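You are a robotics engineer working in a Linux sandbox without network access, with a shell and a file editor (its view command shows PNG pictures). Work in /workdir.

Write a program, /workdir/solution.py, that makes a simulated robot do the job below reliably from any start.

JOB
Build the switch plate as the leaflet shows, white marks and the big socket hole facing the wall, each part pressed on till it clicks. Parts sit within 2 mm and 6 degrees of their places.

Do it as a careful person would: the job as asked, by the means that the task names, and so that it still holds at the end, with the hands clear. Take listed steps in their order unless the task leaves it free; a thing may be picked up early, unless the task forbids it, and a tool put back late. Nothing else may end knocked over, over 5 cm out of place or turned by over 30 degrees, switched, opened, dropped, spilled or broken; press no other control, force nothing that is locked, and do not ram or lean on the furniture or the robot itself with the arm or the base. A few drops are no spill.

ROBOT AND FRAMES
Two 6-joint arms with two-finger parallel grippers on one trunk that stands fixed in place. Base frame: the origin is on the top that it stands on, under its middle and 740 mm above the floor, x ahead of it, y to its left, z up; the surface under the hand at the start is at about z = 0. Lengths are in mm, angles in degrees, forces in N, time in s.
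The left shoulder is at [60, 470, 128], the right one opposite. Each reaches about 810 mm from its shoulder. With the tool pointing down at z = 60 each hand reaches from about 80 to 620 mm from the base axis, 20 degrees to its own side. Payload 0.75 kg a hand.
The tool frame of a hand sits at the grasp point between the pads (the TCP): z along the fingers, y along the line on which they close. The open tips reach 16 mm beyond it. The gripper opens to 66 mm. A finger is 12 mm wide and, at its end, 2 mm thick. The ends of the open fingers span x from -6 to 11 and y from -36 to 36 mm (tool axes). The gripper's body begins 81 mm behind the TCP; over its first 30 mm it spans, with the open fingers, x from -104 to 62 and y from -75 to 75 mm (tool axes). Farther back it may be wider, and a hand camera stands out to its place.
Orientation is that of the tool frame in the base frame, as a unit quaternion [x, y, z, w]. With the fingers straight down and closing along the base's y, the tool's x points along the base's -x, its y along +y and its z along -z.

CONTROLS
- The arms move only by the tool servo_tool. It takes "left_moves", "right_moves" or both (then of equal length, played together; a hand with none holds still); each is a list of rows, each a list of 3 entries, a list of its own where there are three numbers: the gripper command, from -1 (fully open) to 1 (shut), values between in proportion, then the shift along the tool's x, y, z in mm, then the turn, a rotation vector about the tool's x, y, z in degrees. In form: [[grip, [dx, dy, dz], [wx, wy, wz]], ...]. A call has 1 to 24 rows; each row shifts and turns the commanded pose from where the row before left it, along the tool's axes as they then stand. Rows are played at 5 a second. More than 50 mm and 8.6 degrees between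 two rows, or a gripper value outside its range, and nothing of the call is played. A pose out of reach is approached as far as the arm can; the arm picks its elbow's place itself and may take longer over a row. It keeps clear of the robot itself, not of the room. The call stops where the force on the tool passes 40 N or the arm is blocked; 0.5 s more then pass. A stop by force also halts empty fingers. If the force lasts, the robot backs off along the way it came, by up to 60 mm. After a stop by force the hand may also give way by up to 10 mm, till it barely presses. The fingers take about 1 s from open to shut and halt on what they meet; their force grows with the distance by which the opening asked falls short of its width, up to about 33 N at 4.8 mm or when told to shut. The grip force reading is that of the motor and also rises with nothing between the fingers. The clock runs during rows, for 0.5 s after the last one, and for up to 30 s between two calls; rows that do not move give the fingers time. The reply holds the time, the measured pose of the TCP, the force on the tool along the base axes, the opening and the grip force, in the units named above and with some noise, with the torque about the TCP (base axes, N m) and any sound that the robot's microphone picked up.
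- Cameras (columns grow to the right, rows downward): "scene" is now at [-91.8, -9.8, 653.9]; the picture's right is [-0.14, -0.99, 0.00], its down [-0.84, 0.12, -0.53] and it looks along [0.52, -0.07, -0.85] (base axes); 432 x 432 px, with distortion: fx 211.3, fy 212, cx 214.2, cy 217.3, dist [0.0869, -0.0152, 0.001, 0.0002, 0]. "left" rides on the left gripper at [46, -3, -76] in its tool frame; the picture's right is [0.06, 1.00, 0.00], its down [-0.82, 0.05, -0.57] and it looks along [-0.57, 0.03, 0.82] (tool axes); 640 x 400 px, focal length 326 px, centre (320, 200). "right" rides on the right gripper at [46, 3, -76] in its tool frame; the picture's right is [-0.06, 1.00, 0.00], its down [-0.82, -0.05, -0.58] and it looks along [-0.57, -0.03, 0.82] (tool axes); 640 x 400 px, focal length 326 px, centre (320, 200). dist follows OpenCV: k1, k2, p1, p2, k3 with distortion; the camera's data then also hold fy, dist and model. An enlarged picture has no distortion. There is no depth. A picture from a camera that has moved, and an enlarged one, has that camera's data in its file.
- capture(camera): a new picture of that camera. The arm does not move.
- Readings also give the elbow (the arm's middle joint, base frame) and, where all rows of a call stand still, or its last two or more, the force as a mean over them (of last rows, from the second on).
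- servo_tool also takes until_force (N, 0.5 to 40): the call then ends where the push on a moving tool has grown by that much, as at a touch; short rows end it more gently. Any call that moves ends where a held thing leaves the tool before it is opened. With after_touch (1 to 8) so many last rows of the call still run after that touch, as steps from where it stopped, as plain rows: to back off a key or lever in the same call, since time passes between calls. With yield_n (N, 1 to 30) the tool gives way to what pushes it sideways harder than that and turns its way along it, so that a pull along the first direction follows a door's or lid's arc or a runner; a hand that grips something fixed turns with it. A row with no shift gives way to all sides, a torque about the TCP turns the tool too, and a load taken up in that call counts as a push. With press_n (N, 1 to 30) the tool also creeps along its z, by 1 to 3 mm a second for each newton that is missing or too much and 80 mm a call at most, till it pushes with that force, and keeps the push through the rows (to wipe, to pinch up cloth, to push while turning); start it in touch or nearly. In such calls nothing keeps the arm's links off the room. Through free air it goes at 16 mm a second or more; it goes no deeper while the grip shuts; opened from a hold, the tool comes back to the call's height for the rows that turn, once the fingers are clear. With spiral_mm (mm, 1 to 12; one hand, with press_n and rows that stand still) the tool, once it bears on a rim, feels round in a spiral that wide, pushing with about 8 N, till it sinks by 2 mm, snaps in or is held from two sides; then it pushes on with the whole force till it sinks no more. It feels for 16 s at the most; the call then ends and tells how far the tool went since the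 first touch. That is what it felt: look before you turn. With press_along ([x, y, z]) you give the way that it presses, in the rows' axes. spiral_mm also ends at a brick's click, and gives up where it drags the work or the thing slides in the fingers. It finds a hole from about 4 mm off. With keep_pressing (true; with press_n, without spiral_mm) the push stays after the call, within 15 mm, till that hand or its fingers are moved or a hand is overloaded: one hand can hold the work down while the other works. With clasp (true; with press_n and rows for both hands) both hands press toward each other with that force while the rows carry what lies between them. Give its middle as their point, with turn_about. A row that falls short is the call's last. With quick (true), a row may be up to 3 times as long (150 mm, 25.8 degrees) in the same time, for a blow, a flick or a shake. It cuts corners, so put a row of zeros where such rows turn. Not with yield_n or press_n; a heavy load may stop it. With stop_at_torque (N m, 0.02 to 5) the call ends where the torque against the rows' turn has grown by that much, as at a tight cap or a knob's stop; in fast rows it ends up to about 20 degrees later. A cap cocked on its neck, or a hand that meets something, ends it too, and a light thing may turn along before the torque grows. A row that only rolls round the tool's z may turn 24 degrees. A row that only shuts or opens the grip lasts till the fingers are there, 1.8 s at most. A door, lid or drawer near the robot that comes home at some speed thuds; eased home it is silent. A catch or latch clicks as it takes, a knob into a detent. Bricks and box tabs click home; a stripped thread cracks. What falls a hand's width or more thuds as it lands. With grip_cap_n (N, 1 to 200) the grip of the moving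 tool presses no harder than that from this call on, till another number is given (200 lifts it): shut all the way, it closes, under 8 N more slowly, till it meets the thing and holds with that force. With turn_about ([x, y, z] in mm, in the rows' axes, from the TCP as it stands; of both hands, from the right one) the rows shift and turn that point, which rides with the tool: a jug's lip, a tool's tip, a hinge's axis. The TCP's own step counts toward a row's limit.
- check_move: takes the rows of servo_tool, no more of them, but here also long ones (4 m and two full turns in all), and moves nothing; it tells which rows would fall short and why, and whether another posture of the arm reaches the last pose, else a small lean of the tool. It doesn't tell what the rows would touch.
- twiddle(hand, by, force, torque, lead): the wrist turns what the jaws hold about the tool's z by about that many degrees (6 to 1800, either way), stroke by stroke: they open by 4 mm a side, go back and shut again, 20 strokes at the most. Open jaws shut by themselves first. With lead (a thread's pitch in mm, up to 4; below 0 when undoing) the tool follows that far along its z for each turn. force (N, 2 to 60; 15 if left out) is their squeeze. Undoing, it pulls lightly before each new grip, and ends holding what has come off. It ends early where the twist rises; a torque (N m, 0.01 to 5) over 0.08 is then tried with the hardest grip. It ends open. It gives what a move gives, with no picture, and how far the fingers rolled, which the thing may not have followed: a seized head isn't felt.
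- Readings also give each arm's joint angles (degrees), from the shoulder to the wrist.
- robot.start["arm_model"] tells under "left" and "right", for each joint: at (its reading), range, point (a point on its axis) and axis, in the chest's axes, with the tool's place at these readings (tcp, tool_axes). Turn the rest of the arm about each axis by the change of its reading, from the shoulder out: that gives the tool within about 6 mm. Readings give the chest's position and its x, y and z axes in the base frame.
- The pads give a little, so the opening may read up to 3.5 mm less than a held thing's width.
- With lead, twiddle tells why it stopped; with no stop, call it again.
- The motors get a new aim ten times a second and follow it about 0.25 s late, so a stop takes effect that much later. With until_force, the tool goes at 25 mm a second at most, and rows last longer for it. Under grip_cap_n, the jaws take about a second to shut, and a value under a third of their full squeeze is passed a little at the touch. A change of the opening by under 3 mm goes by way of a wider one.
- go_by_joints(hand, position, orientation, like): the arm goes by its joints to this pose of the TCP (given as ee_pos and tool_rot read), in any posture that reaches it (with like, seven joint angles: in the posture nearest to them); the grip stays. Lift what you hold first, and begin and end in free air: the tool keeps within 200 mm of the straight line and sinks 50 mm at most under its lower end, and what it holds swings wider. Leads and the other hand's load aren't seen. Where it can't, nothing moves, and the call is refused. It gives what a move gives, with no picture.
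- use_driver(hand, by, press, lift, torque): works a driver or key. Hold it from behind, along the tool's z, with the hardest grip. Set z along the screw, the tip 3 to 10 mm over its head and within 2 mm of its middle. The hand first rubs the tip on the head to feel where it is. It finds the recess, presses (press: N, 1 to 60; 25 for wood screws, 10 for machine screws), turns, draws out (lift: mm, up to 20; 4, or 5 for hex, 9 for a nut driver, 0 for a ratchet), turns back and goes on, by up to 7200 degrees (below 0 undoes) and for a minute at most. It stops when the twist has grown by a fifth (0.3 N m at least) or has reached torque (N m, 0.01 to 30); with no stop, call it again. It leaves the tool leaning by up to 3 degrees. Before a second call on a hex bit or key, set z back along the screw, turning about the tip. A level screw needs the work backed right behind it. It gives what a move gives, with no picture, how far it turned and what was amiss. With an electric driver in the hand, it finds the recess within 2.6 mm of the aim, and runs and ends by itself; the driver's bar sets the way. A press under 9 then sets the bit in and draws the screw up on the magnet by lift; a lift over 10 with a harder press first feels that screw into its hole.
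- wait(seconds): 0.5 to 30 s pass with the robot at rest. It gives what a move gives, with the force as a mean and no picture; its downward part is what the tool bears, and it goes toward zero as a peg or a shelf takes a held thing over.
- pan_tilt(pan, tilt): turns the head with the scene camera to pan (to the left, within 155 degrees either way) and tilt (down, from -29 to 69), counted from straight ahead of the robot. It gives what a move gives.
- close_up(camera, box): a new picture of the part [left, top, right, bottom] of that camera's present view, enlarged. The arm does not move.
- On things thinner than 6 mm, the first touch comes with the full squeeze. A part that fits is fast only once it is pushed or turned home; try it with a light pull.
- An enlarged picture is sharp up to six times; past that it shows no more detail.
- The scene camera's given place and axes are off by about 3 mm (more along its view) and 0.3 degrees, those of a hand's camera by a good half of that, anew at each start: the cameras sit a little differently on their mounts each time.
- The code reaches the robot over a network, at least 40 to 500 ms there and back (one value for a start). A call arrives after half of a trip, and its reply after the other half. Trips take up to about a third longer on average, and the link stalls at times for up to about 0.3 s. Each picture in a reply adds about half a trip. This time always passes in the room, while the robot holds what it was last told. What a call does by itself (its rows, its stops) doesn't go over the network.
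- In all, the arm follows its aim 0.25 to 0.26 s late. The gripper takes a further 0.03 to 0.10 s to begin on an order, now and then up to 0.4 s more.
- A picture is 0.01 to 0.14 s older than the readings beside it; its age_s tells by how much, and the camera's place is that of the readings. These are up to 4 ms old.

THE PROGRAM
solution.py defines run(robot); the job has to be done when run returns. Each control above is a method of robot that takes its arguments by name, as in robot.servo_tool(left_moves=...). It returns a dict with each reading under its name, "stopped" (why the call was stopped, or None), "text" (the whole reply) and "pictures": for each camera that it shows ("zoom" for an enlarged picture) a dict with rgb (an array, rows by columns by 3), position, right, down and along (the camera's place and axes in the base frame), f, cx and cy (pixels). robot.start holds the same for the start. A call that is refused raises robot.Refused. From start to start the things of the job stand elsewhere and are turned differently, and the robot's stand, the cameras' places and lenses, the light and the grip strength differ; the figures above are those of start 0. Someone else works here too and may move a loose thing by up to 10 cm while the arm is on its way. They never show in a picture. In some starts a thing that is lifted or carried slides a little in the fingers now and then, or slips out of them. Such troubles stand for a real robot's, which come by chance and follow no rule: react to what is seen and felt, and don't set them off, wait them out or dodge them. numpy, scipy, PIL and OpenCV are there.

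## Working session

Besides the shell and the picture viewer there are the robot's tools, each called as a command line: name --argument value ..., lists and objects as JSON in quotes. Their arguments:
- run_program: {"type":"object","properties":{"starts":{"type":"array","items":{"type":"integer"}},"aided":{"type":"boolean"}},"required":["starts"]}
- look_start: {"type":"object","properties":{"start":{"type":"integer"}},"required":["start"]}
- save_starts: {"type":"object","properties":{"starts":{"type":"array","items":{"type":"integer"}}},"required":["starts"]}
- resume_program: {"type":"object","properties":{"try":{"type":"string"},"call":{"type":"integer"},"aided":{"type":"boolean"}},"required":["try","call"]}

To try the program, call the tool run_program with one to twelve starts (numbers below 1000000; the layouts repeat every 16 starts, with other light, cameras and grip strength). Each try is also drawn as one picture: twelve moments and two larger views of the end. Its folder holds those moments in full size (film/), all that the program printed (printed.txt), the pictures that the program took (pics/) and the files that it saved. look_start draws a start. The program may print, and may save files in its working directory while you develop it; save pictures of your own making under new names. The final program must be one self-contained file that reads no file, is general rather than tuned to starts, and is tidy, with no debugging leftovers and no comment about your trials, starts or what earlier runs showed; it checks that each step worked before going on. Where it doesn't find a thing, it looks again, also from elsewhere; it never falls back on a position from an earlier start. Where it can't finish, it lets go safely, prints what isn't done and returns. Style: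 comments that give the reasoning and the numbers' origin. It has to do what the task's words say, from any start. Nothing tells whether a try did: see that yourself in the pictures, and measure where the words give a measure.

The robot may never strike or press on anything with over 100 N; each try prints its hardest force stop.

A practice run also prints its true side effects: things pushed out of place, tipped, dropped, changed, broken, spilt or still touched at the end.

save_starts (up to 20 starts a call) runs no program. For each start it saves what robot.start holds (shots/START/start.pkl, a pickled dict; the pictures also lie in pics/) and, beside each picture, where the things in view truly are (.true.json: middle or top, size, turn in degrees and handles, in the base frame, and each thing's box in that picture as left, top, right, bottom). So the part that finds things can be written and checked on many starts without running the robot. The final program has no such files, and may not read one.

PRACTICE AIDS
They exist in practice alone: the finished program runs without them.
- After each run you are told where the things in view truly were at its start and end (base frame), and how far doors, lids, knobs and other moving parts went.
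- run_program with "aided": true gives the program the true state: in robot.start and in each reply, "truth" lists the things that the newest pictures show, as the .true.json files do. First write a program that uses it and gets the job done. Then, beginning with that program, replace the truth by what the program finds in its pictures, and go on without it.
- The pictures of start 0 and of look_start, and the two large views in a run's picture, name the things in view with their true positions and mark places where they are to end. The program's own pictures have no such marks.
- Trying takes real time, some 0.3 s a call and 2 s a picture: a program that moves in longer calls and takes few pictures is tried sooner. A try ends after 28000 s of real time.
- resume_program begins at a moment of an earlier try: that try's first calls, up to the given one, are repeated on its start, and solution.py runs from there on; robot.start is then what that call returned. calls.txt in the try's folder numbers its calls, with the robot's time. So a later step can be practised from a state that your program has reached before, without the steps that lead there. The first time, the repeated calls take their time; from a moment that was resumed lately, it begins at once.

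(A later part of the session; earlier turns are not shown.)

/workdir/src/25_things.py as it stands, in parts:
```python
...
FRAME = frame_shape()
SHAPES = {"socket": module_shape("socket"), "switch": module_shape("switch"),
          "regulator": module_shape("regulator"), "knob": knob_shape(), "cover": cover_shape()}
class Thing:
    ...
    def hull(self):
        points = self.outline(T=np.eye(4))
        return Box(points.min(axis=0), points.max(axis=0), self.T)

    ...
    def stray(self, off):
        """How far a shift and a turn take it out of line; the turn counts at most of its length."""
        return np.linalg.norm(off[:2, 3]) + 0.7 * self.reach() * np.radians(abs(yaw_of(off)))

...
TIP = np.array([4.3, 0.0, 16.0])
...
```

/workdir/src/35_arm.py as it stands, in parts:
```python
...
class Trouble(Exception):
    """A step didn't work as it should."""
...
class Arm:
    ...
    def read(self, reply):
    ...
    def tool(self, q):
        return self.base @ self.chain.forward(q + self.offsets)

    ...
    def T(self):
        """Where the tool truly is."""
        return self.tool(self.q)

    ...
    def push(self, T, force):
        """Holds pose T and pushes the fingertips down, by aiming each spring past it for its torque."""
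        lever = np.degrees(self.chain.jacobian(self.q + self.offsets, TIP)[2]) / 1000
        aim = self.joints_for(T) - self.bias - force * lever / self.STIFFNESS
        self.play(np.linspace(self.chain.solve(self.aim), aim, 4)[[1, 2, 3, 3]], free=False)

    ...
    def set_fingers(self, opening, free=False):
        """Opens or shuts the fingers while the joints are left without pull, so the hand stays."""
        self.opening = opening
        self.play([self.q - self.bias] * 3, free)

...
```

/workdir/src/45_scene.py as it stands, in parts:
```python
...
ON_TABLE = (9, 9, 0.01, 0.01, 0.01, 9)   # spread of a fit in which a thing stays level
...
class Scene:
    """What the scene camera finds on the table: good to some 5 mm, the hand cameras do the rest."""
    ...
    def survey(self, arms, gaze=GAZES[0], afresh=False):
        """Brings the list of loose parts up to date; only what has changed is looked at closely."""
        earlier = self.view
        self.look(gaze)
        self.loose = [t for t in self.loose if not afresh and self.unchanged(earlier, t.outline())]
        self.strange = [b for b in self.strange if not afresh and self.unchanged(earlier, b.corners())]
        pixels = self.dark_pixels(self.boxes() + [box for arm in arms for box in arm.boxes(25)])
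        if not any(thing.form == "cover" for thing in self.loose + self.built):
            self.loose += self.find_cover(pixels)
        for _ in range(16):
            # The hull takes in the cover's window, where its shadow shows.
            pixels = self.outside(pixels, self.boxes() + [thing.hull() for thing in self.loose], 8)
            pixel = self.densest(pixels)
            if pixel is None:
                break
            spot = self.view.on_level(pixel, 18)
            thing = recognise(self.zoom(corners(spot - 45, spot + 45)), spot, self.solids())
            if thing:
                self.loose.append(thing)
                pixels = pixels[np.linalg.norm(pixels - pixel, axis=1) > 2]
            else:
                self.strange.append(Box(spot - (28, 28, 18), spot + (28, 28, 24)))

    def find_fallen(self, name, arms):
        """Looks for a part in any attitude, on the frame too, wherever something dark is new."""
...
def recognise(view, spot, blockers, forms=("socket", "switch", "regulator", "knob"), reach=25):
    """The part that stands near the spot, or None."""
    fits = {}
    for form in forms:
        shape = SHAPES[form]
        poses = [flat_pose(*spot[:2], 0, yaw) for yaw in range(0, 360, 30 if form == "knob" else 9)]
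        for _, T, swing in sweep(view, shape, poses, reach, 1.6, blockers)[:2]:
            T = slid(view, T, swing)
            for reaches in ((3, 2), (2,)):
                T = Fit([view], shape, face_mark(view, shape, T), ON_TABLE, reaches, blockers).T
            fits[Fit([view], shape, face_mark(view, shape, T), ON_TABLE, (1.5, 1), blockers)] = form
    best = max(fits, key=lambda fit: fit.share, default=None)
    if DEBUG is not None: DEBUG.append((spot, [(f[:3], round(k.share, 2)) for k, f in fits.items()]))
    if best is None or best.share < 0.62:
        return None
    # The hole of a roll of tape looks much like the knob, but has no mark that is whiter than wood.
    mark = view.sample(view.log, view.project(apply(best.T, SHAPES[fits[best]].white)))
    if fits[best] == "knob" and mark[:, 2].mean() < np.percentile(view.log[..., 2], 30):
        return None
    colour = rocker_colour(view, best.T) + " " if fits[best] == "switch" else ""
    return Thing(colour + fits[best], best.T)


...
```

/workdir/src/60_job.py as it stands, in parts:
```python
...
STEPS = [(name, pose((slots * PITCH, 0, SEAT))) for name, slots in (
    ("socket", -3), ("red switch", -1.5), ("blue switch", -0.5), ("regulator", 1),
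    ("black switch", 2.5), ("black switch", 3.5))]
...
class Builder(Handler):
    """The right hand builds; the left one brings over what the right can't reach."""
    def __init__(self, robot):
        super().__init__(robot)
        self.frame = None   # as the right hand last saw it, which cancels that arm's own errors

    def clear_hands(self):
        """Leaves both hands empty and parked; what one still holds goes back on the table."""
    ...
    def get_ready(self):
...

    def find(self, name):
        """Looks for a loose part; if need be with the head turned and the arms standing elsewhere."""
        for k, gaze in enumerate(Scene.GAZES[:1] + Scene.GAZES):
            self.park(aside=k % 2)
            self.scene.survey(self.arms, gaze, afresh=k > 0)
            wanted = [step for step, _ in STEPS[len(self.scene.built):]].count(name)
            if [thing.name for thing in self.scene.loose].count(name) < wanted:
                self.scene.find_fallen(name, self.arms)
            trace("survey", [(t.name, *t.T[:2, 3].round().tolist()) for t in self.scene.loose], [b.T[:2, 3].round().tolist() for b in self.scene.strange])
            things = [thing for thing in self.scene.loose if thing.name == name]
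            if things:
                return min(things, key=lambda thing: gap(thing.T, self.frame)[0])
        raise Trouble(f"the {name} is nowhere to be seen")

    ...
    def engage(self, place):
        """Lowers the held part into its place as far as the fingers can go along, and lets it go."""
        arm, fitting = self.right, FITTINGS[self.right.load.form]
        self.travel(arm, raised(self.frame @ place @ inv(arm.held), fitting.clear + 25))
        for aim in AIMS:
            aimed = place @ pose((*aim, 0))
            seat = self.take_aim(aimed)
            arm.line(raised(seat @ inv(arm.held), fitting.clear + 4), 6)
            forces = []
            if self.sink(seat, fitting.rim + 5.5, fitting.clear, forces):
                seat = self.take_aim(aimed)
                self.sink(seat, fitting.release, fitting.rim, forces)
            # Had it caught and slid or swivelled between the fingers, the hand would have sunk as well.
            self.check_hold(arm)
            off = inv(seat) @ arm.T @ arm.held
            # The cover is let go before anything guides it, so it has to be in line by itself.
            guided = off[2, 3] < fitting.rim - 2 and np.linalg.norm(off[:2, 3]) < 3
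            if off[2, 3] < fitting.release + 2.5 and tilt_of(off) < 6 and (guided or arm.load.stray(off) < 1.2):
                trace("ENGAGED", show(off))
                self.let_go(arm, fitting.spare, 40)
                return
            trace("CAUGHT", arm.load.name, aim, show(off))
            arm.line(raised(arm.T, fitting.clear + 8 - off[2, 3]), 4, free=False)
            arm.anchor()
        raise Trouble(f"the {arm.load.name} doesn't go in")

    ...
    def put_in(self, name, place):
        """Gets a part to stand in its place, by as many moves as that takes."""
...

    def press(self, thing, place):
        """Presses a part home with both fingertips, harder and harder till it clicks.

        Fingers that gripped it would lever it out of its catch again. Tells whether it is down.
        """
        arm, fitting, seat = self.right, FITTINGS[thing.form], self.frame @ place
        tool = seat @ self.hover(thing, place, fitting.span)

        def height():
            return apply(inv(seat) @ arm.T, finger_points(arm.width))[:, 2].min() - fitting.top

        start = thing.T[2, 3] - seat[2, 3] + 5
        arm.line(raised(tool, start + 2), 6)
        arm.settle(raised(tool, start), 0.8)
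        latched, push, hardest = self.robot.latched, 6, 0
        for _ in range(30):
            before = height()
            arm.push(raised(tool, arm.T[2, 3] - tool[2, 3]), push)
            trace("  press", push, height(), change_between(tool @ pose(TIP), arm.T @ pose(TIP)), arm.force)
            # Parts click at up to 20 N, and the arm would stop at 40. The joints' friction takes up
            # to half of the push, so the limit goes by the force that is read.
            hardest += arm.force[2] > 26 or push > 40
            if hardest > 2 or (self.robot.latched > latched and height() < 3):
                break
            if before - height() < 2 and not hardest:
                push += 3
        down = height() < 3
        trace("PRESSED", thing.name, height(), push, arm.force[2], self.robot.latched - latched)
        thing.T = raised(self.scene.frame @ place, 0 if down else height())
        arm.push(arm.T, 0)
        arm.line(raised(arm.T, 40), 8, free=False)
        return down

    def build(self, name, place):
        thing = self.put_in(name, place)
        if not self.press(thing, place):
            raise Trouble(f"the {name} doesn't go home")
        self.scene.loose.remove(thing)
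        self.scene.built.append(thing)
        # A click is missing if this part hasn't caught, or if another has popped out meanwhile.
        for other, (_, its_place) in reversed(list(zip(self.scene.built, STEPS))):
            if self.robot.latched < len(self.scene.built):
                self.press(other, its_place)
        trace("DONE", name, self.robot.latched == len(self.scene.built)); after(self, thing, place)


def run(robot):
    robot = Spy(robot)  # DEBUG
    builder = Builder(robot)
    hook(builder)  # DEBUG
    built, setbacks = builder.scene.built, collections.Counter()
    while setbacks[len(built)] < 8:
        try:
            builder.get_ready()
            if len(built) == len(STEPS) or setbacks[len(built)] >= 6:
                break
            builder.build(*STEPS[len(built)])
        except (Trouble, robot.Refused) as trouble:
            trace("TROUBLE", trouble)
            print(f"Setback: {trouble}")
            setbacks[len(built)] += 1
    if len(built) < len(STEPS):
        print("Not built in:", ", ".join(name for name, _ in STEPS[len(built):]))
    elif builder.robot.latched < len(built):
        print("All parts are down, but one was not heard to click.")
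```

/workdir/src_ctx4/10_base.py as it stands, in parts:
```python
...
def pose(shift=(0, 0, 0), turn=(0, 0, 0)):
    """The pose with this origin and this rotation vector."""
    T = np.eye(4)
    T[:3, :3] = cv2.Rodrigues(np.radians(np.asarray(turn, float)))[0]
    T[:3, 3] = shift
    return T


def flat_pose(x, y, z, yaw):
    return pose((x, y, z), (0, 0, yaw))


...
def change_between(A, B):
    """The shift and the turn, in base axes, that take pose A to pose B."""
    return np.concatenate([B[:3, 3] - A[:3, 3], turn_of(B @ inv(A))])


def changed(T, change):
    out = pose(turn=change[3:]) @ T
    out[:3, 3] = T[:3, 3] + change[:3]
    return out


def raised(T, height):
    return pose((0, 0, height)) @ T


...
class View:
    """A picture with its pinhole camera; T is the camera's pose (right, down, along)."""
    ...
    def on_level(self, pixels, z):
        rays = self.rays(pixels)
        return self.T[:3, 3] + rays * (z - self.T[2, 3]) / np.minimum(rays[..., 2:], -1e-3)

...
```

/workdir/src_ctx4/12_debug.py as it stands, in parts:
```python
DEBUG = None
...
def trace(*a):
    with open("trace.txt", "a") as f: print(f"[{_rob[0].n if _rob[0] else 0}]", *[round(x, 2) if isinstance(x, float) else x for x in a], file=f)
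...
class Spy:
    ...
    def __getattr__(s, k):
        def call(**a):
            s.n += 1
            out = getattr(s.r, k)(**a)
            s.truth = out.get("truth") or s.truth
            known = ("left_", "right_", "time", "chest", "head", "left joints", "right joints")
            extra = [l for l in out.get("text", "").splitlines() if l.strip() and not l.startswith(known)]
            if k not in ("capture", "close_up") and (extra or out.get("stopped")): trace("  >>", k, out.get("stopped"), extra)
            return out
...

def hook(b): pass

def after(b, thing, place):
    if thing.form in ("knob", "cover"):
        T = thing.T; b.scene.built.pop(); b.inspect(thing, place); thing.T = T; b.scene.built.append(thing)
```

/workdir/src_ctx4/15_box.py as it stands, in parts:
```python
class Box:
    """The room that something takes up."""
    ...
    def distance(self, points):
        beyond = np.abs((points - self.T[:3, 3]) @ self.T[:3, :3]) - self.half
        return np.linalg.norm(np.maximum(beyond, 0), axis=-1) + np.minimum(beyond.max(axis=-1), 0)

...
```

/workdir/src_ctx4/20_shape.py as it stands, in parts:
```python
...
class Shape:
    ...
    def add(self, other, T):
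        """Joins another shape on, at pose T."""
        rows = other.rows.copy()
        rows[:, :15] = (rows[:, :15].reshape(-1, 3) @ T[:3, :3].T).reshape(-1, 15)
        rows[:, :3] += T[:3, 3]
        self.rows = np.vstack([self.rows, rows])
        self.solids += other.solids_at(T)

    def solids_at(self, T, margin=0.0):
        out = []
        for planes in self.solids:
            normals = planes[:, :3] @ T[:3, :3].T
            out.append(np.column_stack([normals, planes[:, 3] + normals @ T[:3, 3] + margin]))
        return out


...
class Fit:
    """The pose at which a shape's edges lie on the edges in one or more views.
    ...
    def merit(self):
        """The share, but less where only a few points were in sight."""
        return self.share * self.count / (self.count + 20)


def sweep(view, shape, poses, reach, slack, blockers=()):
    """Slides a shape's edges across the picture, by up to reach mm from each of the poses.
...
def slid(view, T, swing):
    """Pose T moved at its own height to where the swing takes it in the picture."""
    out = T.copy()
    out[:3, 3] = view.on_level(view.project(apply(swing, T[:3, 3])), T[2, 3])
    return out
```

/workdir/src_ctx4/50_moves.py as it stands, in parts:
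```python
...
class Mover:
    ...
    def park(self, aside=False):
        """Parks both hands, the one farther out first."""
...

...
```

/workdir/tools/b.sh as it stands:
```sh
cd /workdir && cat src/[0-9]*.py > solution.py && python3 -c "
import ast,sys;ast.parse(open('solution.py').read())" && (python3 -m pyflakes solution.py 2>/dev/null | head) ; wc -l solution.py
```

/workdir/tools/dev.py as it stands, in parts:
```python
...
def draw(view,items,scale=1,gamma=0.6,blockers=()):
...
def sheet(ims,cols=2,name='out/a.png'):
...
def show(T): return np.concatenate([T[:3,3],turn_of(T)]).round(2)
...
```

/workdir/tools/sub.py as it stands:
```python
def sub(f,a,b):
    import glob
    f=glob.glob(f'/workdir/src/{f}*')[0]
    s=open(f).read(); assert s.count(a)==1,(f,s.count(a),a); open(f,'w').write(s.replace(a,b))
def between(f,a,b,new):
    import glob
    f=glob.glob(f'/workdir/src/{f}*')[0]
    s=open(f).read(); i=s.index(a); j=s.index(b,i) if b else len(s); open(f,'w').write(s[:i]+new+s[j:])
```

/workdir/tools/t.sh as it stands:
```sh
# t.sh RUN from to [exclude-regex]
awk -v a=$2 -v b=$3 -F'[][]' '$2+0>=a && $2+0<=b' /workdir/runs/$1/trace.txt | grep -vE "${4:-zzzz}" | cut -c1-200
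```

```bash
cd /workdir; grep -E "survey" runs/023_start138/trace.txt | sed -n '1p;10,13p' | cut -c1-420; grep -hE "CAUGHT|ASKEW|TWISTED|REPLAN|fallen|DONE.*False|pop" runs/023*/trace.txt | cut -c1-200; n=$(grep "TROUBLE" runs/023_start135/trace.txt | head -1 | sed 's/\[\([0-9]*\)\].*/\1/'); sh tools/t.sh 023_start135 $((n-12)) $((n+30)) "settle" | cut -c1-170
```

```text
[78] survey [('cover', 478.0, -35.0), ('socket', 478.0, 298.0), ('regulator', 366.0, -421.0), ('black switch', 423.0, 144.0), ('blue switch', 306.0, 176.0), ('red switch', 429.0, -336.0), ('black switch', 208.0, -487.0), ('knob', 215.0, 201.0)] [[654.0, -545.0]]
[700] survey [('knob', 215.0, 201.0), ('cover', 478.0, -35.0), ('knob', 387.0, -98.0), ('knob', 387.0, -106.0)] [[654.0, -545.0], [422.0, -121.0]]
[703] survey [('knob', 215.0, 201.0), ('cover', 478.0, -35.0), ('knob', 387.0, -98.0), ('knob', 387.0, -106.0)] [[654.0, -545.0], [422.0, -121.0]]
[706] survey [('knob', 215.0, 201.0), ('cover', 478.0, -35.0), ('knob', 387.0, -98.0), ('knob', 387.0, -106.0)] [[654.0, -545.0], [422.0, -121.0]]
[709] survey [('knob', 215.0, 201.0), ('cover', 478.0, -35.0), ('knob', 387.0, -98.0), ('knob', 387.0, -106.0)] [[654.0, -545.0], [422.0, -121.0]]
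[808] CAUGHT cover (0, 0) [-0.31 -0.55 11.12 -0.41  0.03  0.49]
[816] CAUGHT cover (0, 0) [-0.8   1.16 11.19 -0.08 -0.16  0.16]
[821] CAUGHT cover (0, 0) [ 0.73  0.96 11.17 -0.39 -0.2  -0.12]
[144]   press 6 -0.28 [-1.92 -1.34 -0.05 -0.68  0.53  0.09] [ 9.7 14.   6.7]
[145]   press 6 -0.26 [-1.86 -1.26 -0.12 -0.38  0.36  0.07] [ 7.7 10.5 10.8]
[146]   press 9 -0.26 [-1.93 -1.29 -0.16 -0.16  0.27  0.05] [3.1 4.5 8.1]
[147]   press 12 -0.36 [-2.02 -1.26 -0.28 -0.07  0.24  0.04] [-1.  -0.8  7.2]
[148]   press 15 -0.36 [-2.11 -1.36 -0.27 -0.07  0.25  0.14] [ 6.7  9.6 14.2]
[149]   press 18 -0.45 [-2.1  -1.35 -0.39 -0.01  0.2   0.14] [-0.3  0.6 12.3]
[150]   press 21 -0.46 [-2.09 -1.34 -0.4   0.01  0.19  0.14] [ 5.6 10.3 19.1]
[151]   press 24 -0.56 [-2.07 -1.32 -0.52  0.1   0.13  0.14] [10.1 13.7 23.4]
[152]   press 27 -0.56 [-2.17 -1.41 -0.52  0.11  0.12  0.14] [ 0.8  0.3 18.3]
[153]   press 30 -0.56 [-2.14 -1.41 -0.53  0.15  0.05  0.16] [ 0.5  1.1 22.3]
[154]   press 33 -0.56 [-2.14 -1.41 -0.53  0.15  0.05  0.16] [-2.  -3.5 20.6]
[155]   >> servo_tool stopped in row 4 (right hand): the force on the tool passed its limit at 40 N (the readings are from after the stop); the commanded pose is now the 
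[155] TROUBLE the right arm was stopped: stopped in row 4 (right hand): the force on the tool passed its limit at 40 N (the readings are from after the stop); the command
[156]   >> wait None ['stops so far: 1, the hardest at 40 N']
[157]   >> wait None ['stops so far: 1, the hardest at 40 N']
[158]   >> servo_tool None ['stops so far: 1, the hardest at 40 N']
[159]   >> servo_tool None ['stops so far: 1, the hardest at 40 N']
[160]   >> servo_tool None ['stops so far: 1, the hardest at 40 N']
[161]   >> servo_tool None ['stops so far: 1, the hardest at 40 N']
[162]   >> go_by_joints None ['stops so far: 1, the hardest at 40 N']
[163]   >> servo_tool None ['stops so far: 1, the hardest at 40 N']
[164]   >> go_by_joints None ['stops so far: 1, the hardest at 40 N']
[165] seat 0.0 0 [ 0.78 -0.04 -0.28  0.09 -0.02 -0.11]
[166] inspect socket 1.0 [-0.19 -0.38 -0.45 -0.01 -0.31 -0.2 ]
[167]   >> servo_tool None ['stops so far: 1, the hardest at 40 N']
[168]   >> go_by_joints None ['stops so far: 1, the hardest at 40 N']
[169]   >> servo_tool None ['stops so far: 1, the hardest at 40 N']
[170]   >> servo_tool None ['stops so far: 1, the hardest at 40 N']
[171]   >> servo_tool None ['stops so far: 1, the hardest at 40 N']
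[172]   >> servo_tool None ['stops so far: 1, the hardest at 40 N']
[173]   >> servo_tool None ['stops so far: 1, the hardest at 40 N']
[174]   >> servo_tool None ['stops so far: 1, the hardest at 40 N']
[175]   >> servo_tool None ['stops so far: 1, the hardest at 40 N']
[176]   >> servo_tool None ['stops so far: 1, the hardest at 40 N']
[176]   press 6 2.11 [-1.79 -2.8   3.04 -0.8   0.43  0.18] [-7.1 -9.6 -0.7]
[177]   >> servo_tool None ['stops so far: 1, the hardest at 40 N']
[177]   press 6 0.1 [-0.52 -1.63  1.   -0.6   0.25  0.1 ] [0.3 1.7 2.9]
[178]   >> servo_tool None ['stops so far: 1, the hardest at 40 N']
[178]   press 6 -0.3 [-0.19 -1.3   0.57 -0.49  0.16  0.07] [4.4 4.8 8. ]
[179]   >> servo_tool None ['stops so far: 1, the hardest at 40 N']
[179]   press 9 -0.41 [-0.24 -1.26  0.44 -0.36  0.05  0.05] [ 5.   6.8 12.6]
[180]   >> servo_tool None ['stops so far: 1, the hardest at 40 N']
[180]   press 12 -0.41 [-0.24 -1.36  0.44 -0.35  0.03  0.04] [-2.1 -4.   9.7]
[181]   >> servo_tool None ['stops so far: 1, the hardest at 40 N']
[181]   press 15 -0.71 [-0.44 -1.16  0.14 -0.35  0.05  0.06] [ 6.1  6.8 15.7]
[182]   >> servo_tool None ['stops so far: 1, the hardest at 40 N']
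[182]   press 18 -0.74 [-0.41 -1.14  0.12 -0.25 -0.04  0.04] [ 8.8 12.  21.8]
[183]   >> servo_tool None ['stops so far: 1, the hardest at 40 N']
[183]   press 21 -0.81 [-0.47 -1.2   0.1  -0.13 -0.14  0.01] [ 1.1  2.  17.1]
[184]   >> servo_tool None ['stops so far: 1, the hardest at 40 N']
[184]   press 24 -0.85 [-0.45 -1.14  0.08  0.04 -0.17 -0.06] [12.7 17.  26.8]
[185]   >> servo_tool None ['stops so far: 1, the hardest at 40 N']
[185]   press 24 -0.83 [-1.04 -2.23  0.04 -0.27  0.08 -0.04] [-3.3 -3.7 16.5]
```

```bash
cd /workdir && sh tools/t.sh 023_start135 120 144 "settle" | cut -c1-170 | tail -22; grep -E "heard|PRESSED|DONE" runs/023_start135/trace.txt | cut -c1-150; ls runs/023_start138/pics | grep png | tail -12 | tr '\n' ' '; grep -E "survey" runs/023_start138/trace.txt | cut -c1-8,100-600 | awk '{print $1, substr($0,length($0)-130)}' | sed -n 2,10p
```

```text
[120]   sink [ 0.7  -0.34 24.5  -0.96 -1.55 -0.21] 0.69 3.28
[121]   sink [ 0.81 -0.37 24.11 -1.01 -1.57 -0.23] 0.83 0.85
[122]   sink [ 0.51 -0.45 22.23 -1.13 -1.58 -0.25] 0.8 -0.34
[123]   sink [-0.19 -0.08 21.89 -1.02 -1.42 -0.24] 0.97 3.73
[124]   sink [ 0.25 -0.79 19.54 -1.21 -1.51 -0.25] 1.1 3.44
[125]   sink [-0.12 -0.33 17.61 -1.12 -1.4  -0.26] 1.23 4.31
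[126]   sink [ 0.26 -0.64 13.39 -1.36 -1.72  0.14] 0.95 0.84
[127] hold socket 0.99 43.4 [-0.12  0.11 -0.05  0.19  0.19 -0.06] tip [-0.12 -0.02 18.92]
[127] ENGAGED [ 0.14 -0.52 13.34 -1.17 -1.54  0.08]
[133] seat 1.0 4 [ 0.78 -0.31 -0.43  0.1  -0.02 -0.1 ]
[134] inspect socket 1.0 [-0.79  0.23  0.78  0.22 -0.27 -0.24]
[137]   >> servo_tool None ['heard: snap']
[144]   press 6 -0.28 [-1.92 -1.34 -0.05 -0.68  0.53  0.09] [ 9.7 14.   6.7]
[137]   >> servo_tool None ['heard: snap']
[205] PRESSED socket -0.83 24 22.41 0
[207] DONE socket True
[291]   >> servo_tool None ['heard: snap', 'stops so far: 1, the hardest at 40 N']
[291] PRESSED red switch 0.05 18 11.3 1
[293] DONE red switch True
[406]   >> servo_tool None ['heard: snap', 'stops so far: 1, the hardest at 40 N']
[406] PRESSED blue switch -0.42 18 11.0 1
[408] DONE blue switch True
[491]   >> servo_tool None ['heard: snap', 'stops so far: 1, the hardest at 40 N']
[491] PRESSED regulator -0.17 12 9.1 1
[493] DONE regulator True
[583]   >> servo_tool None ['heard: snap', 'stops so far: 1, the hardest at 40 N']
[583] PRESSED black switch 0.3 15 11.8 1
[585] DONE black switch True
[708]   >> servo_tool None ['heard: snap', 'stops so far: 1, the hardest at 40 N']
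[708] PRESSED black switch -0.42 18 13.4 1
[710] DONE black switch True
[785]   >> servo_tool None ['heard: snap', 'stops so far: 1, the hardest at 40 N']
[785] PRESSED knob -0.09 6 11.6 1
[787] DONE knob True
[864]   >> servo_tool None ['heard: snap', 'stops so far: 1, the hardest at 40 N']
[864] PRESSED cover 0.44 9 8.4 1
[866] DONE cover True
670_right.png 698_zoom.png 699_right.png 715_zoom.png 721_right.png 722_zoom.png 749_scene.png 752_scene.png 755_scene.png 758_scene.png 761_scene.png 764_scene.png [110]  ('red switch', 429.0, -336.0), ('black switch', 208.0, -487.0), ('knob', 215.0, 201.0), ('socket', 159.0, 45.0)] [[654.0, -545.0]]
[187]  ('red switch', 429.0, -336.0), ('black switch', 208.0, -487.0), ('knob', 215.0, 201.0), ('cover', 477.0, -35.0)] [[654.0, -545.0]]
[274] [274] su176.0), ('black switch', 208.0, -487.0), ('knob', 215.0, 201.0), ('cover', 477.0, -35.0)] [[654.0, -545.0]]
[307] [307] su -487.0), ('knob', 215.0, 201.0), ('cover', 477.0, -35.0), ('blue switch', 161.0, -54.0)] [[654.0, -545.0]]
[402] [402] su -487.0), ('knob', 215.0, 201.0), ('cover', 477.0, -35.0)] [[654.0, -545.0], [416.0, -82.0]]
[479] [479] su0), ('cover', 478.0, -35.0), ('knob', 387.0, -98.0)] [[654.0, -545.0]]
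[515] [515] sunob', 387.0, -98.0), ('black switch', 162.0, -55.0), ('knob', 387.0, -106.0)] [[654.0, -545.0]]
[606] [606] sunob', 387.0, -98.0), ('knob', 387.0, -106.0)] [[654.0, -545.0], [422.0, -121.0]]
[700] [700] su.0, -106.0)] [[654.0, -545.0], [422.0, -121.0]]
```

```bash
cd /workdir && cat >> tools/dev.py <<'EOF'
def load(p):
    d=json.load(open(p.replace('.png','.json'))); d['rgb']=cv2.imread(p)[...,::-1]; return d
EOF
cat > /tmp/k.py <<'EOF'
exec(open('/workdir/tools/dev.py').read())
ps=[p for p in sorted(glob.glob('/workdir/runs/023_start138/pics/*_zoom.png')) if cv2.imread(p).shape[0]==432]
print([p[-12:-9] for p in ps])
v=View(load(ps[0])); T=flat_pose(340,-106,46,-90)
best = sweep(v, FRAME, [T], 20, 2)[0]; F=Fit([v], FRAME, slid(v, *best[1:]), ON_TABLE, (4, 2, 1.5, 1)).T; print(show(F))
ims=[]
for p in ps[-5:]:
    v=View(load(p)); n=4 if int(p[-12:-9])<600 else 5
    bl=[s for name,pl in STEPS[:n] for s in SHAPES[name.split()[-1]].solids_at(F@pl,.3)]+SHAPES['cover'].solids_at(flat_pose(478,-35,16,-82),.3)
    t=recognise(v,v.on_level((216,216),18),bl)
    if t:
        f=Fit([v],t.shape,t.T,ON_TABLE,(1,),bl); print(p[-12:],t.name,show(t.T),f.share,f.count,f.merit())
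    ims.append(draw(v,[(t.shape,t.T)] if t else [],1,blockers=bl))
sheet(ims,3)
for p in ps[2:9]:
    v=View(load(p)); t=recognise(v,v.on_level((216,216),18),[])
    if t: f=Fit([v],t.shape,t.T,ON_TABLE,(1,)); print(t.name,f.share,f.count,f.merit())
EOF
python3 /tmp/k.py
```

```text
['011', '013', '014', '015', '016', '017', '018', '020', '021', '130', '216', '309', '344', '443', '523', '559', '560', '653']
[ 337.91 -105.03   46.     -0.      0.    -90.14]
559_zoom.png black switch [ 161.81  -55.32   -0.     -0.     -0.   -140.62] 0.9941860465116279 171 0.890082795568002
653_zoom.png knob [ 386.59 -126.26   -0.      0.     -0.     -6.  ] 0.72 18 0.34105263157894733
socket 0.9365671641791045 251 0.8674478162692074
regulator 1.0 206 0.911504424778761
black switch 1.0 167 0.893048128342246
blue switch 0.9886363636363636 174 0.8867150890346767
black switch 0.9941520467836257 170 0.8895044629116652
knob 0.8984375 115 0.7653356481481481
```

View /workdir/out/a.png

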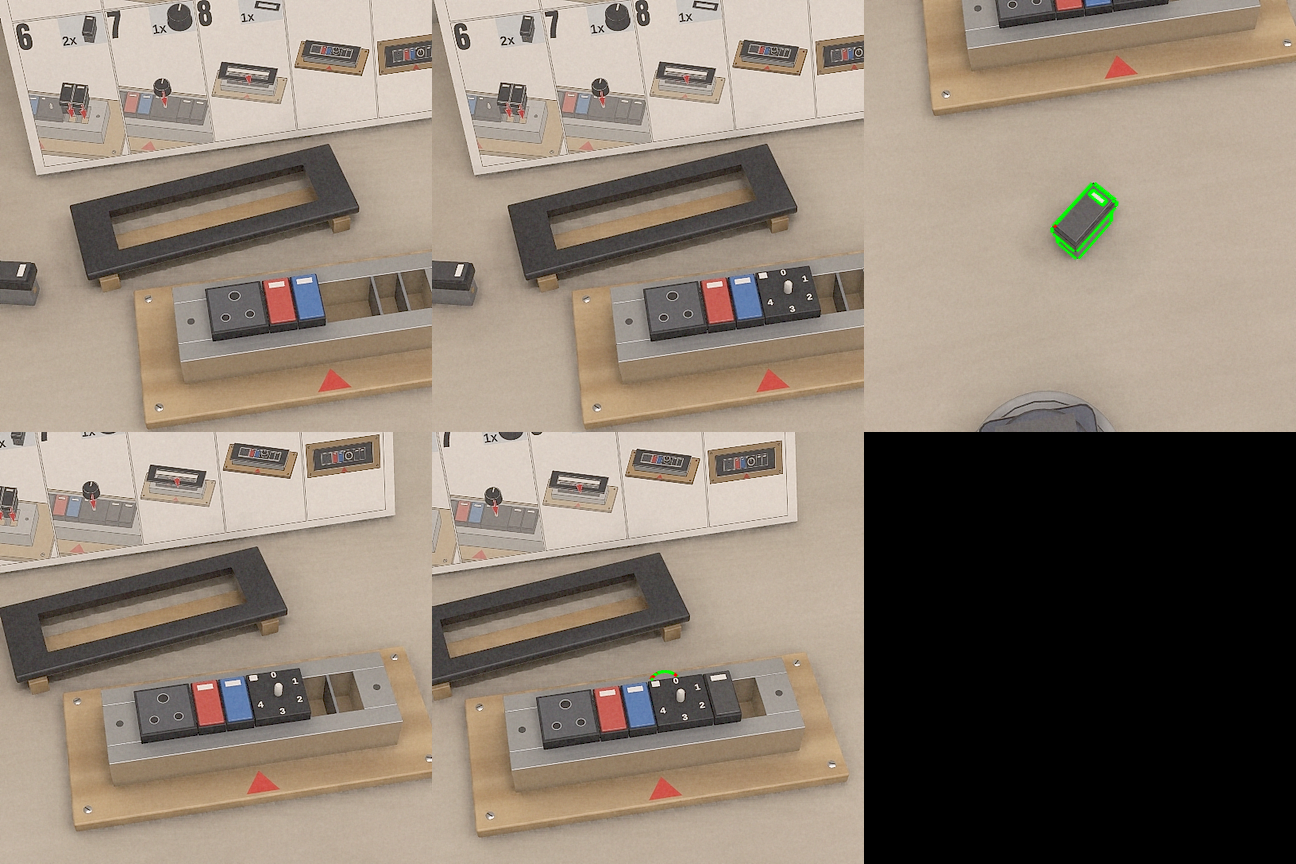

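```bash
cd /workdir && cat > /tmp/e3.py <<'EOF'
exec(open('/workdir/tools/sub.py').read())
sub('45','''    best = max(fits, key=lambda fit: fit.share, default=None)
''','''    best = max(fits, key=Fit.merit, default=None)
''')
sub('45','''    if best is None or best.share < 0.62:
''','''    if best is None or best.share < 0.62 or best.merit() < 0.53:
''')
sub('45','''            else:
                self.strange.append(Box(spot - (28, 28, 18), spot + (28, 28, 24)))
''','''            elif any(other.hull().distance(spot) < 35 for other in self.loose):   # only its shadow
                pixels = pixels[np.linalg.norm(pixels - pixel, axis=1) > self.view.f / 25]
            else:
                self.strange.append(Box(spot - (28, 28, 18), spot + (28, 28, 24)))
''')
sub('60','''    def find(self, name):
        """Looks for a loose part; if need be with the head turned and the arms standing elsewhere."""
        for k, gaze in enumerate(Scene.GAZES[:1] + Scene.GAZES):
            self.park(aside=k % 2)
            self.scene.survey(self.arms, gaze, afresh=k > 0)
''','''    def find(self, name):
        """Looks for a loose part; if need be with the head turned and the arms standing elsewhere."""
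        gazes = Scene.GAZES[:1] + Scene.GAZES
        first = max(0, self.setbacks - 1)   # after repeated setbacks the usual view isn't trusted
        for k in range(first, first + len(gazes)):
            self.park(aside=k % 2)
            self.scene.survey(self.arms, gazes[k % len(gazes)], afresh=k > 0)
''')
sub('60','''        self.frame = None   # as the right hand last saw it, which cancels that arm's own errors
''','''        self.frame = None   # as the right hand last saw it, which cancels that arm's own errors
        self.setbacks = 0   # since the last part was built in
''')
sub('60','''arm.load.stray(off) < 1.2''','''arm.load.stray(off) < 1.4''')
between('60','''        latched, push, hardest = self.robot.latched, 6, 0
''','''        down = height() < 3''','''        push, hardest = 6, 0
        for _ in range(30):
            before = height()
            arm.push(raised(tool, arm.T[2, 3] - tool[2, 3]), push)
            trace("  press", push, height(), change_between(tool @ pose(TIP), arm.T @ pose(TIP)), arm.force)
            # Parts click at up to 20 N, and the arm would stop at 40. The joints' friction takes up
            # to half of the push, so the limit goes by the force that is read.
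            hardest += arm.force[2] > 24 or np.linalg.norm(arm.force) > 30 or push > 36
            if hardest > 2 or (self.robot.latched >= clicks and height() < 3 and before - height() < 2):
                break
            if before - height() < 2 and not hardest:
                push += 3
''')
sub('60','''    def press(self, thing, place):
        """Presses a part home with both fingertips, harder and harder till it clicks.
''','''    def press(self, thing, place, clicks):
        """Presses a part home with both fingertips, harder and harder till so many parts have clicked.
''')
between('60','''    def build(self, name, place):''',None,'''    def build(self, name, place):
        built = self.scene.built
        thing = self.put_in(name, place)
        if not self.press(thing, place, len(built) + 1 - self.unheard):
            raise Trouble(f"the {name} doesn't go home")
        self.scene.loose.remove(thing)
        built.append(thing)
        self.setbacks = 0
        # A click is missing if this part hasn't caught, or if another has popped out meanwhile.
        for other, (_, its_place) in reversed(list(zip(built, STEPS))):
            if self.robot.latched < len(built) - self.unheard:
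                self.press(other, its_place, self.robot.latched + 1)
        self.unheard = len(built) - self.robot.latched
        trace("DONE", name, self.robot.latched == len(built)); after(self, thing, place)


def run(robot):
    robot = Spy(robot)  # DEBUG
    builder = Builder(robot)
    hook(builder)  # DEBUG
    built = builder.scene.built
    while builder.setbacks < 8:   # six tries at a step, and two more to clear the hands
        try:
            builder.get_ready()
            if len(built) == len(STEPS) or builder.setbacks >= 6:
                break
            builder.build(*STEPS[len(built)])
        except (Trouble, robot.Refused) as trouble:
            trace("TROUBLE", trouble)
            print(f"Setback: {trouble}")
            builder.setbacks += 1
    if len(built) < len(STEPS):
        print("Not built in:", ", ".join(name for name, _ in STEPS[len(built):]))
    elif builder.robot.latched < len(built):
        print("All parts are down, but one was not heard to click.")
''')
sub('60','''        self.setbacks = 0   # since the last part was built in
''','''        self.setbacks = 0   # since the last part was built in
        self.unheard = 0    # built-in parts that stayed silent under the hardest press
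''')
between('12','''def hook(b)''','''def after''','''DROPS = 0.6
def hook(b):
    if not DROPS: return
    rng = np.random.default_rng(int(abs(b.robot.start["left_ee_pos"][0] * 1000 + b.robot.start["right_ee_pos"][1] * 77)))
    done, travel = set(), b.travel
    def wrapped(arm, T):
        key = len(b.scene.built)
        if arm.load and key not in done and rng.random() < 0.8:
            done.add(key)
            if rng.random() < DROPS:
                f = rng.choice([0, rng.uniform(.3, .7), rng.uniform(.7, 1), 1])
                try:
                    if f: travel(arm, raised(changed(arm.T, f * change_between(arm.T, T)), 0))
                except Trouble: pass
                trace("DROP", arm.load.name, f, show(arm.T @ arm.held))
                arm.set_fingers(arm.width + 5); arm.set_fingers(0)
        travel(arm, T)
    b.travel = wrapped
    fallen = b.scene.find_fallen
    def ff(name, arms):
        for t in _rob[0].truth or []:
            if name in t["name"] and "rest" not in t["name"]: trace("TRUTH", t["name"], t["centre"], t["yaw"], t.get("tilt"))
        fallen(name, arms)
    b.scene.find_fallen = ff

''')
sub('12','''if l.strip() and not l.startswith(known)]''','''if l.strip() and not l.startswith(known + ("stops so far",))]''')
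EOF
python3 /tmp/e3.py && sh tools/b.sh
```

```text
1891 solution.py
```

run_program --starts '[138,1,2,3,9,12]' --aided true

```text
start 138: the program crashed; ended at 272 s after 202 calls; force stops 0; side effects: sw socket is still touched; picture: runs/024_start138/film.png
truly, at the start (base frame, mm): socket module middle [480.0, 308.0, 18.0], turned -50.0 degrees; red switch module middle [432.0, -330.0, 19.0], turned -170.0 degrees; blue switch module middle [307.0, 183.0, 19.0], turned 154.0 degrees; fan regulator module middle [368.0, -416.0, 23.0], turned 96.0 degrees; black switch module middle [425.0, 151.0, 19.0], turned 166.0 degrees; black switch module middle [210.0, -482.0, 19.0], turned -18.0 degrees; fan knob middle [215.0, 207.0, 8.0], turned -79.0 degrees; cover plate middle [476.0, -29.0, 21.0], turned -82.0 degrees; insulating tape middle [670.0, -550.0, 10.0], turned -90.0 degrees
truly, at the end (base frame, mm): socket module middle [340.0, -32.0, 40.0], turned -90.0 degrees; red switch module middle [432.0, -330.0, 19.0], turned -170.0 degrees; blue switch module middle [307.0, 183.0, 19.0], turned 154.0 degrees; fan regulator module middle [368.0, -416.0, 23.0], turned 96.0 degrees; black switch module middle [425.0, 151.0, 19.0], turned 166.0 degrees; black switch module middle [210.0, -482.0, 19.0], turned -18.0 degrees; fan knob middle [215.0, 207.0, 8.0], turned -79.0 degrees; cover plate middle [476.0, -29.0, 21.0], turned -82.0 degrees; cover rest middle [476.0, -29.0, 8.0], turned -82.0 degrees; switch plate leaflet middle [662.0, -76.0, 133.0], turned -88.0 degrees; parts bin middle [670.0, 400.0, 63.0], turned -90.0 degrees
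Setback: the socket has slipped out of the fingers
Traceback (most recent call last):
  File "solution.py", line 1883, in run
    builder.build(*STEPS[len(built)])
    ~~~~~~~~~~~~~^^^^^^^^^^^^^^^^^^^^
  File "solution.py", line 1860, in build
    if not self.press(thing, place, len(built) + 1 - self.unheard):
           ~~~~~~~~~~^^^^^^^^^^^^^^^^^^^^^^^^^^^^^^^^^^^^^^^^^^^^^
  File "solution.py", line 1851, in press
    trace("PRESSED", thing.name, height(), push, arm.force[2], self.robot.latched - latched)
                                                                                    ^^^^^^^
NameError: name 'latched' is not defined

start 1: the program crashed; ended at 1270 s after 546 calls; force stops 0; side effects: sw socket is still touched; picture: runs/024_start1/film.png
truly, at the start (base frame, mm): socket module middle [503.0, 162.0, 18.0], turned -174.0 degrees; red switch module middle [448.0, -356.0, 19.0], turned 42.0 degrees; blue switch module middle [170.0, 203.0, 19.0], turned -3.0 degrees; fan regulator module middle [247.0, -474.0, 23.0], turned 167.0 degrees; black switch module middle [352.0, 140.0, 19.0], turned -42.0 degrees; black switch module middle [223.0, -348.0, 19.0], turned 52.0 degrees; fan knob middle [355.0, 46.0, 8.0], turned 94.0 degrees; cover plate middle [479.0, -13.0, 19.0], turned 77.0 degrees; cover rest middle [498.0, -143.0, 8.0], turned -88.0 degrees; parts bin middle [670.0, 350.0, 63.0], turned -90.0 degrees; switch plate leaflet middle [671.0, -160.0, 133.0], turned -92.0 degrees
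truly, at the end (base frame, mm): socket module middle [340.0, -82.0, 40.0], turned -90.0 degrees; red switch module middle [448.0, -356.0, 19.0], turned 42.0 degrees; blue switch module middle [170.0, 203.0, 19.0], turned -3.0 degrees; fan regulator module middle [247.0, -474.0, 23.0], turned 167.0 degrees; black switch module middle [352.0, 141.0, 19.0], turned -42.0 degrees; black switch module middle [223.0, -348.0, 19.0], turned 52.0 degrees; fan knob middle [355.0, 46.0, 8.0], turned 94.0 degrees; cover plate middle [479.0, -13.0, 19.0], turned 77.0 degrees; cover rest middle [498.0, -143.0, 8.0], turned -88.0 degrees; switch plate leaflet middle [671.0, -160.0, 133.0], turned -92.0 degrees; parts bin middle [670.0, 350.0, 63.0], turned -90.0 degrees
Setback: the socket has slipped out of the fingers
Setback: the socket doesn't get into its place
Setback: the socket doesn't get into its place
Setback: the socket doesn't get into its place
Traceback (most recent call last):
  File "solution.py", line 1883, in run
    builder.build(*STEPS[len(built)])
    ~~~~~~~~~~~~~^^^^^^^^^^^^^^^^^^^^
  File "solution.py", line 1860, in build
    if not self.press(thing, place, len(built) + 1 - self.unheard):
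           ~~~~~~~~~~^^^^^^^^^^^^^^^^^^^^^^^^^^^^^^^^^^^^^^^^^^^^^
  File "solution.py", line 1851, in press
    trace("PRESSED", thing.name, height(), push, arm.force[2], self.robot.latched - latched)
                                                                                    ^^^^^^^
NameError: name 'latched' is not defined

start 2: the program ran to its end; ended at 489 s after 276 calls; force stops 0; side effects: none; picture: runs/024_start2/film.png
truly, at the start (base frame, mm): socket module middle [577.0, 148.0, 18.0], turned 81.0 degrees; red switch module middle [495.0, -282.0, 19.0], turned 138.0 degrees; blue switch module middle [206.0, 91.0, 19.0], turned 9.0 degrees; fan regulator module middle [453.0, -420.0, 23.0], turned 2.0 degrees; black switch module middle [197.0, -125.0, 19.0], turned 9.0 degrees; black switch module middle [355.0, -429.0, 19.0], turned -156.0 degrees; fan knob middle [327.0, 125.0, 8.0], turned -70.0 degrees; cover plate middle [480.0, -50.0, 20.0], turned 97.0 degrees; cover rest middle [524.0, -73.0, 8.0], turned -88.0 degrees; switch plate leaflet middle [721.0, -148.0, 133.0], turned -87.0 degrees
truly, at the end (base frame, mm): socket module middle [225.0, -59.0, 18.0], turned -106.0 degrees; red switch module middle [495.0, -282.0, 19.0], turned 138.0 degrees; blue switch module middle [206.0, 91.0, 19.0], turned 9.0 degrees; fan regulator module middle [453.0, -420.0, 23.0], turned 2.0 degrees; black switch module middle [197.0, -125.0, 19.0], turned 9.0 degrees; black switch module middle [355.0, -429.0, 19.0], turned -156.0 degrees; fan knob middle [327.0, 125.0, 8.0], turned -70.0 degrees; cover plate middle [480.0, -50.0, 20.0], turned 97.0 degrees
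Setback: the socket has slipped out of the fingers
Setback: the socket has moved
Setback: the socket has moved
Setback: no hand can get at the socket
Setback: the socket has moved
Setback: the socket has moved
Not built in: socket, red switch, blue switch, regulator, black switch, black switch, knob, cover

start 3: the program crashed; ended at 271 s after 183 calls; force stops 0; side effects: sw socket is still touched; picture: runs/024_start3/film.png
truly, at the start (base frame, mm): socket module middle [400.0, 104.0, 18.0], turned -37.0 degrees; red switch module middle [78.0, -237.0, 19.0], turned 108.0 degrees; blue switch module middle [139.0, 36.0, 19.0], turned -47.0 degrees; fan regulator module middle [343.0, -409.0, 23.0], turned -38.0 degrees; black switch module middle [99.0, -174.0, 19.0], turned 90.0 degrees; black switch module middle [224.0, -506.0, 19.0], turned -6.0 degrees; fan knob middle [169.0, 101.0, 8.0], turned 149.0 degrees; cover plate middle [443.0, -96.0, 21.0], turned -96.0 degrees; cover rest middle [443.0, -96.0, 8.0], turned -96.0 degrees; switch plate leaflet middle [622.0, -143.0, 133.0], turned -89.0 degrees; parts bin middle [620.0, 350.0, 63.0], turned -90.0 degrees
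truly, at the end (base frame, mm): socket module middle [290.0, -82.0, 40.0], turned -90.0 degrees; red switch module middle [78.0, -237.0, 19.0], turned 108.0 degrees; blue switch module middle [139.0, 36.0, 19.0], turned -47.0 degrees; fan regulator module middle [343.0, -409.0, 23.0], turned -38.0 degrees; black switch module middle [99.0, -174.0, 19.0], turned 90.0 degrees; black switch module middle [224.0, -506.0, 19.0], turned -6.0 degrees; fan knob middle [169.0, 101.0, 8.0], turned 149.0 degrees; cover plate middle [443.0, -96.0, 21.0], turned -96.0 degrees; cover rest middle [443.0, -96.0, 8.0], turned -96.0 degrees; switch plate leaflet middle [622.0, -143.0, 133.0], turned -89.0 degrees; parts bin middle [620.0, 350.0, 63.0], turned -90.0 degrees
Traceback (most recent call last):
  File "solution.py", line 1883, in run
    builder.build(*STEPS[len(built)])
    ~~~~~~~~~~~~~^^^^^^^^^^^^^^^^^^^^
  File "solution.py", line 1860, in build
    if not self.press(thing, place, len(built) + 1 - self.unheard):
           ~~~~~~~~~~^^^^^^^^^^^^^^^^^^^^^^^^^^^^^^^^^^^^^^^^^^^^^
  File "solution.py", line 1851, in press
    trace("PRESSED", thing.name, height(), push, arm.force[2], self.robot.latched - latched)
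                                                                                    ^^^^^^^
NameError: name 'latched' is not defined

start 9: the program crashed; ended at 199 s after 149 calls; force stops 0; side effects: sw socket is still touched; picture: runs/024_start9/film.png
truly, at the start (base frame, mm): socket module middle [53.0, -112.0, 18.0], turned -93.0 degrees; red switch module middle [91.0, -267.0, 19.0], turned 103.0 degrees; blue switch module middle [222.0, 107.0, 19.0], turned 45.0 degrees; fan regulator module middle [120.0, -186.0, 23.0], turned 35.0 degrees; black switch module middle [113.0, 27.0, 19.0], turned 119.0 degrees; black switch module middle [295.0, -301.0, 19.0], turned 38.0 degrees; fan knob middle [391.0, 182.0, 8.0], turned 26.0 degrees; cover plate middle [374.0, -21.0, 19.0], turned -79.0 degrees; cover rest middle [376.0, -91.0, 8.0], turned -91.0 degrees; switch plate leaflet middle [582.0, -84.0, 133.0], turned -91.0 degrees; parts bin middle [570.0, 400.0, 63.0], turned -90.0 degrees
truly, at the end (base frame, mm): socket module middle [240.0, -32.0, 40.0], turned -90.0 degrees; red switch module middle [91.0, -267.0, 19.0], turned 103.0 degrees; blue switch module middle [222.0, 107.0, 19.0], turned 45.0 degrees; fan regulator module middle [120.0, -186.0, 23.0], turned 35.0 degrees; black switch module middle [113.0, 27.0, 19.0], turned 119.0 degrees; black switch module middle [295.0, -301.0, 19.0], turned 38.0 degrees; fan knob middle [391.0, 182.0, 8.0], turned 26.0 degrees; cover plate middle [374.0, -21.0, 19.0], turned -79.0 degrees; cover rest middle [376.0, -91.0, 8.0], turned -91.0 degrees; switch plate leaflet middle [582.0, -84.0, 133.0], turned -91.0 degrees; parts bin middle [570.0, 400.0, 63.0],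 turned -90.0 degrees
Traceback (most recent call last):
  File "solution.py", line 1883, in run
    builder.build(*STEPS[len(built)])
    ~~~~~~~~~~~~~^^^^^^^^^^^^^^^^^^^^
  File "solution.py", line 1860, in build
    if not self.press(thing, place, len(built) + 1 - self.unheard):
           ~~~~~~~~~~^^^^^^^^^^^^^^^^^^^^^^^^^^^^^^^^^^^^^^^^^^^^^
  File "solution.py", line 1851, in press
    trace("PRESSED", thing.name, height(), push, arm.force[2], self.robot.latched - latched)
                                                                                    ^^^^^^^
NameError: name 'latched' is not defined

start 12: the program crashed; ended at 242 s after 181 calls; force stops 0; side effects: sw socket is still touched; picture: runs/024_start12/film.png
truly, at the start (base frame, mm): socket module middle [307.0, 136.0, 18.0], turned -19.0 degrees; red switch module middle [156.0, -201.0, 19.0], turned 45.0 degrees; blue switch module middle [408.0, 125.0, 19.0], turned -72.0 degrees; fan regulator module middle [111.0, -120.0, 23.0], turned -76.0 degrees; black switch module middle [49.0, 249.0, 19.0], turned -163.0 degrees; black switch module middle [462.0, -268.0, 19.0], turned -15.0 degrees; fan knob middle [114.0, 307.0, 8.0], turned 97.0 degrees; cover plate middle [350.0, -98.0, 15.0], turned 88.0 degrees; insulating tape middle [570.0, -500.0, 10.0], turned -90.0 degrees; parts bin middle [570.0, 450.0, 63.0], turned -90.0 degrees
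truly, at the end (base frame, mm): socket module middle [240.0, 18.0, 40.0], turned -90.0 degrees; red switch module middle [156.0, -201.0, 19.0], turned 45.0 degrees; blue switch module middle [408.0, 125.0, 19.0], turned -72.0 degrees; fan regulator module middle [111.0, -120.0, 23.0], turned -76.0 degrees; black switch module middle [49.0, 249.0, 19.0], turned -163.0 degrees; black switch module middle [462.0, -268.0, 19.0], turned -15.0 degrees; fan knob middle [114.0, 307.0, 8.0], turned 97.0 degrees; cover plate middle [350.0, -98.0, 15.0], turned 88.0 degrees; cover rest middle [393.0, -64.0, 8.0], turned -88.0 degrees; switch plate leaflet middle [576.0, -13.0, 133.0], turned -91.0 degrees; parts bin middle [570.0, 450.0, 63.0], turned -90.0 degrees
Traceback (most recent call last):
  File "solution.py", line 1883, in run
    builder.build(*STEPS[len(built)])
    ~~~~~~~~~~~~~^^^^^^^^^^^^^^^^^^^^
  File "solution.py", line 1860, in build
    if not self.press(thing, place, len(built) + 1 - self.unheard):
           ~~~~~~~~~~^^^^^^^^^^^^^^^^^^^^^^^^^^^^^^^^^^^^^^^^^^^^^
  File "solution.py", line 1851, in press
    trace("PRESSED", thing.name, height(), push, arm.force[2], self.robot.latched - latched)
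                                                                                    ^^^^^^^
NameError: name 'latched' is not defined
```

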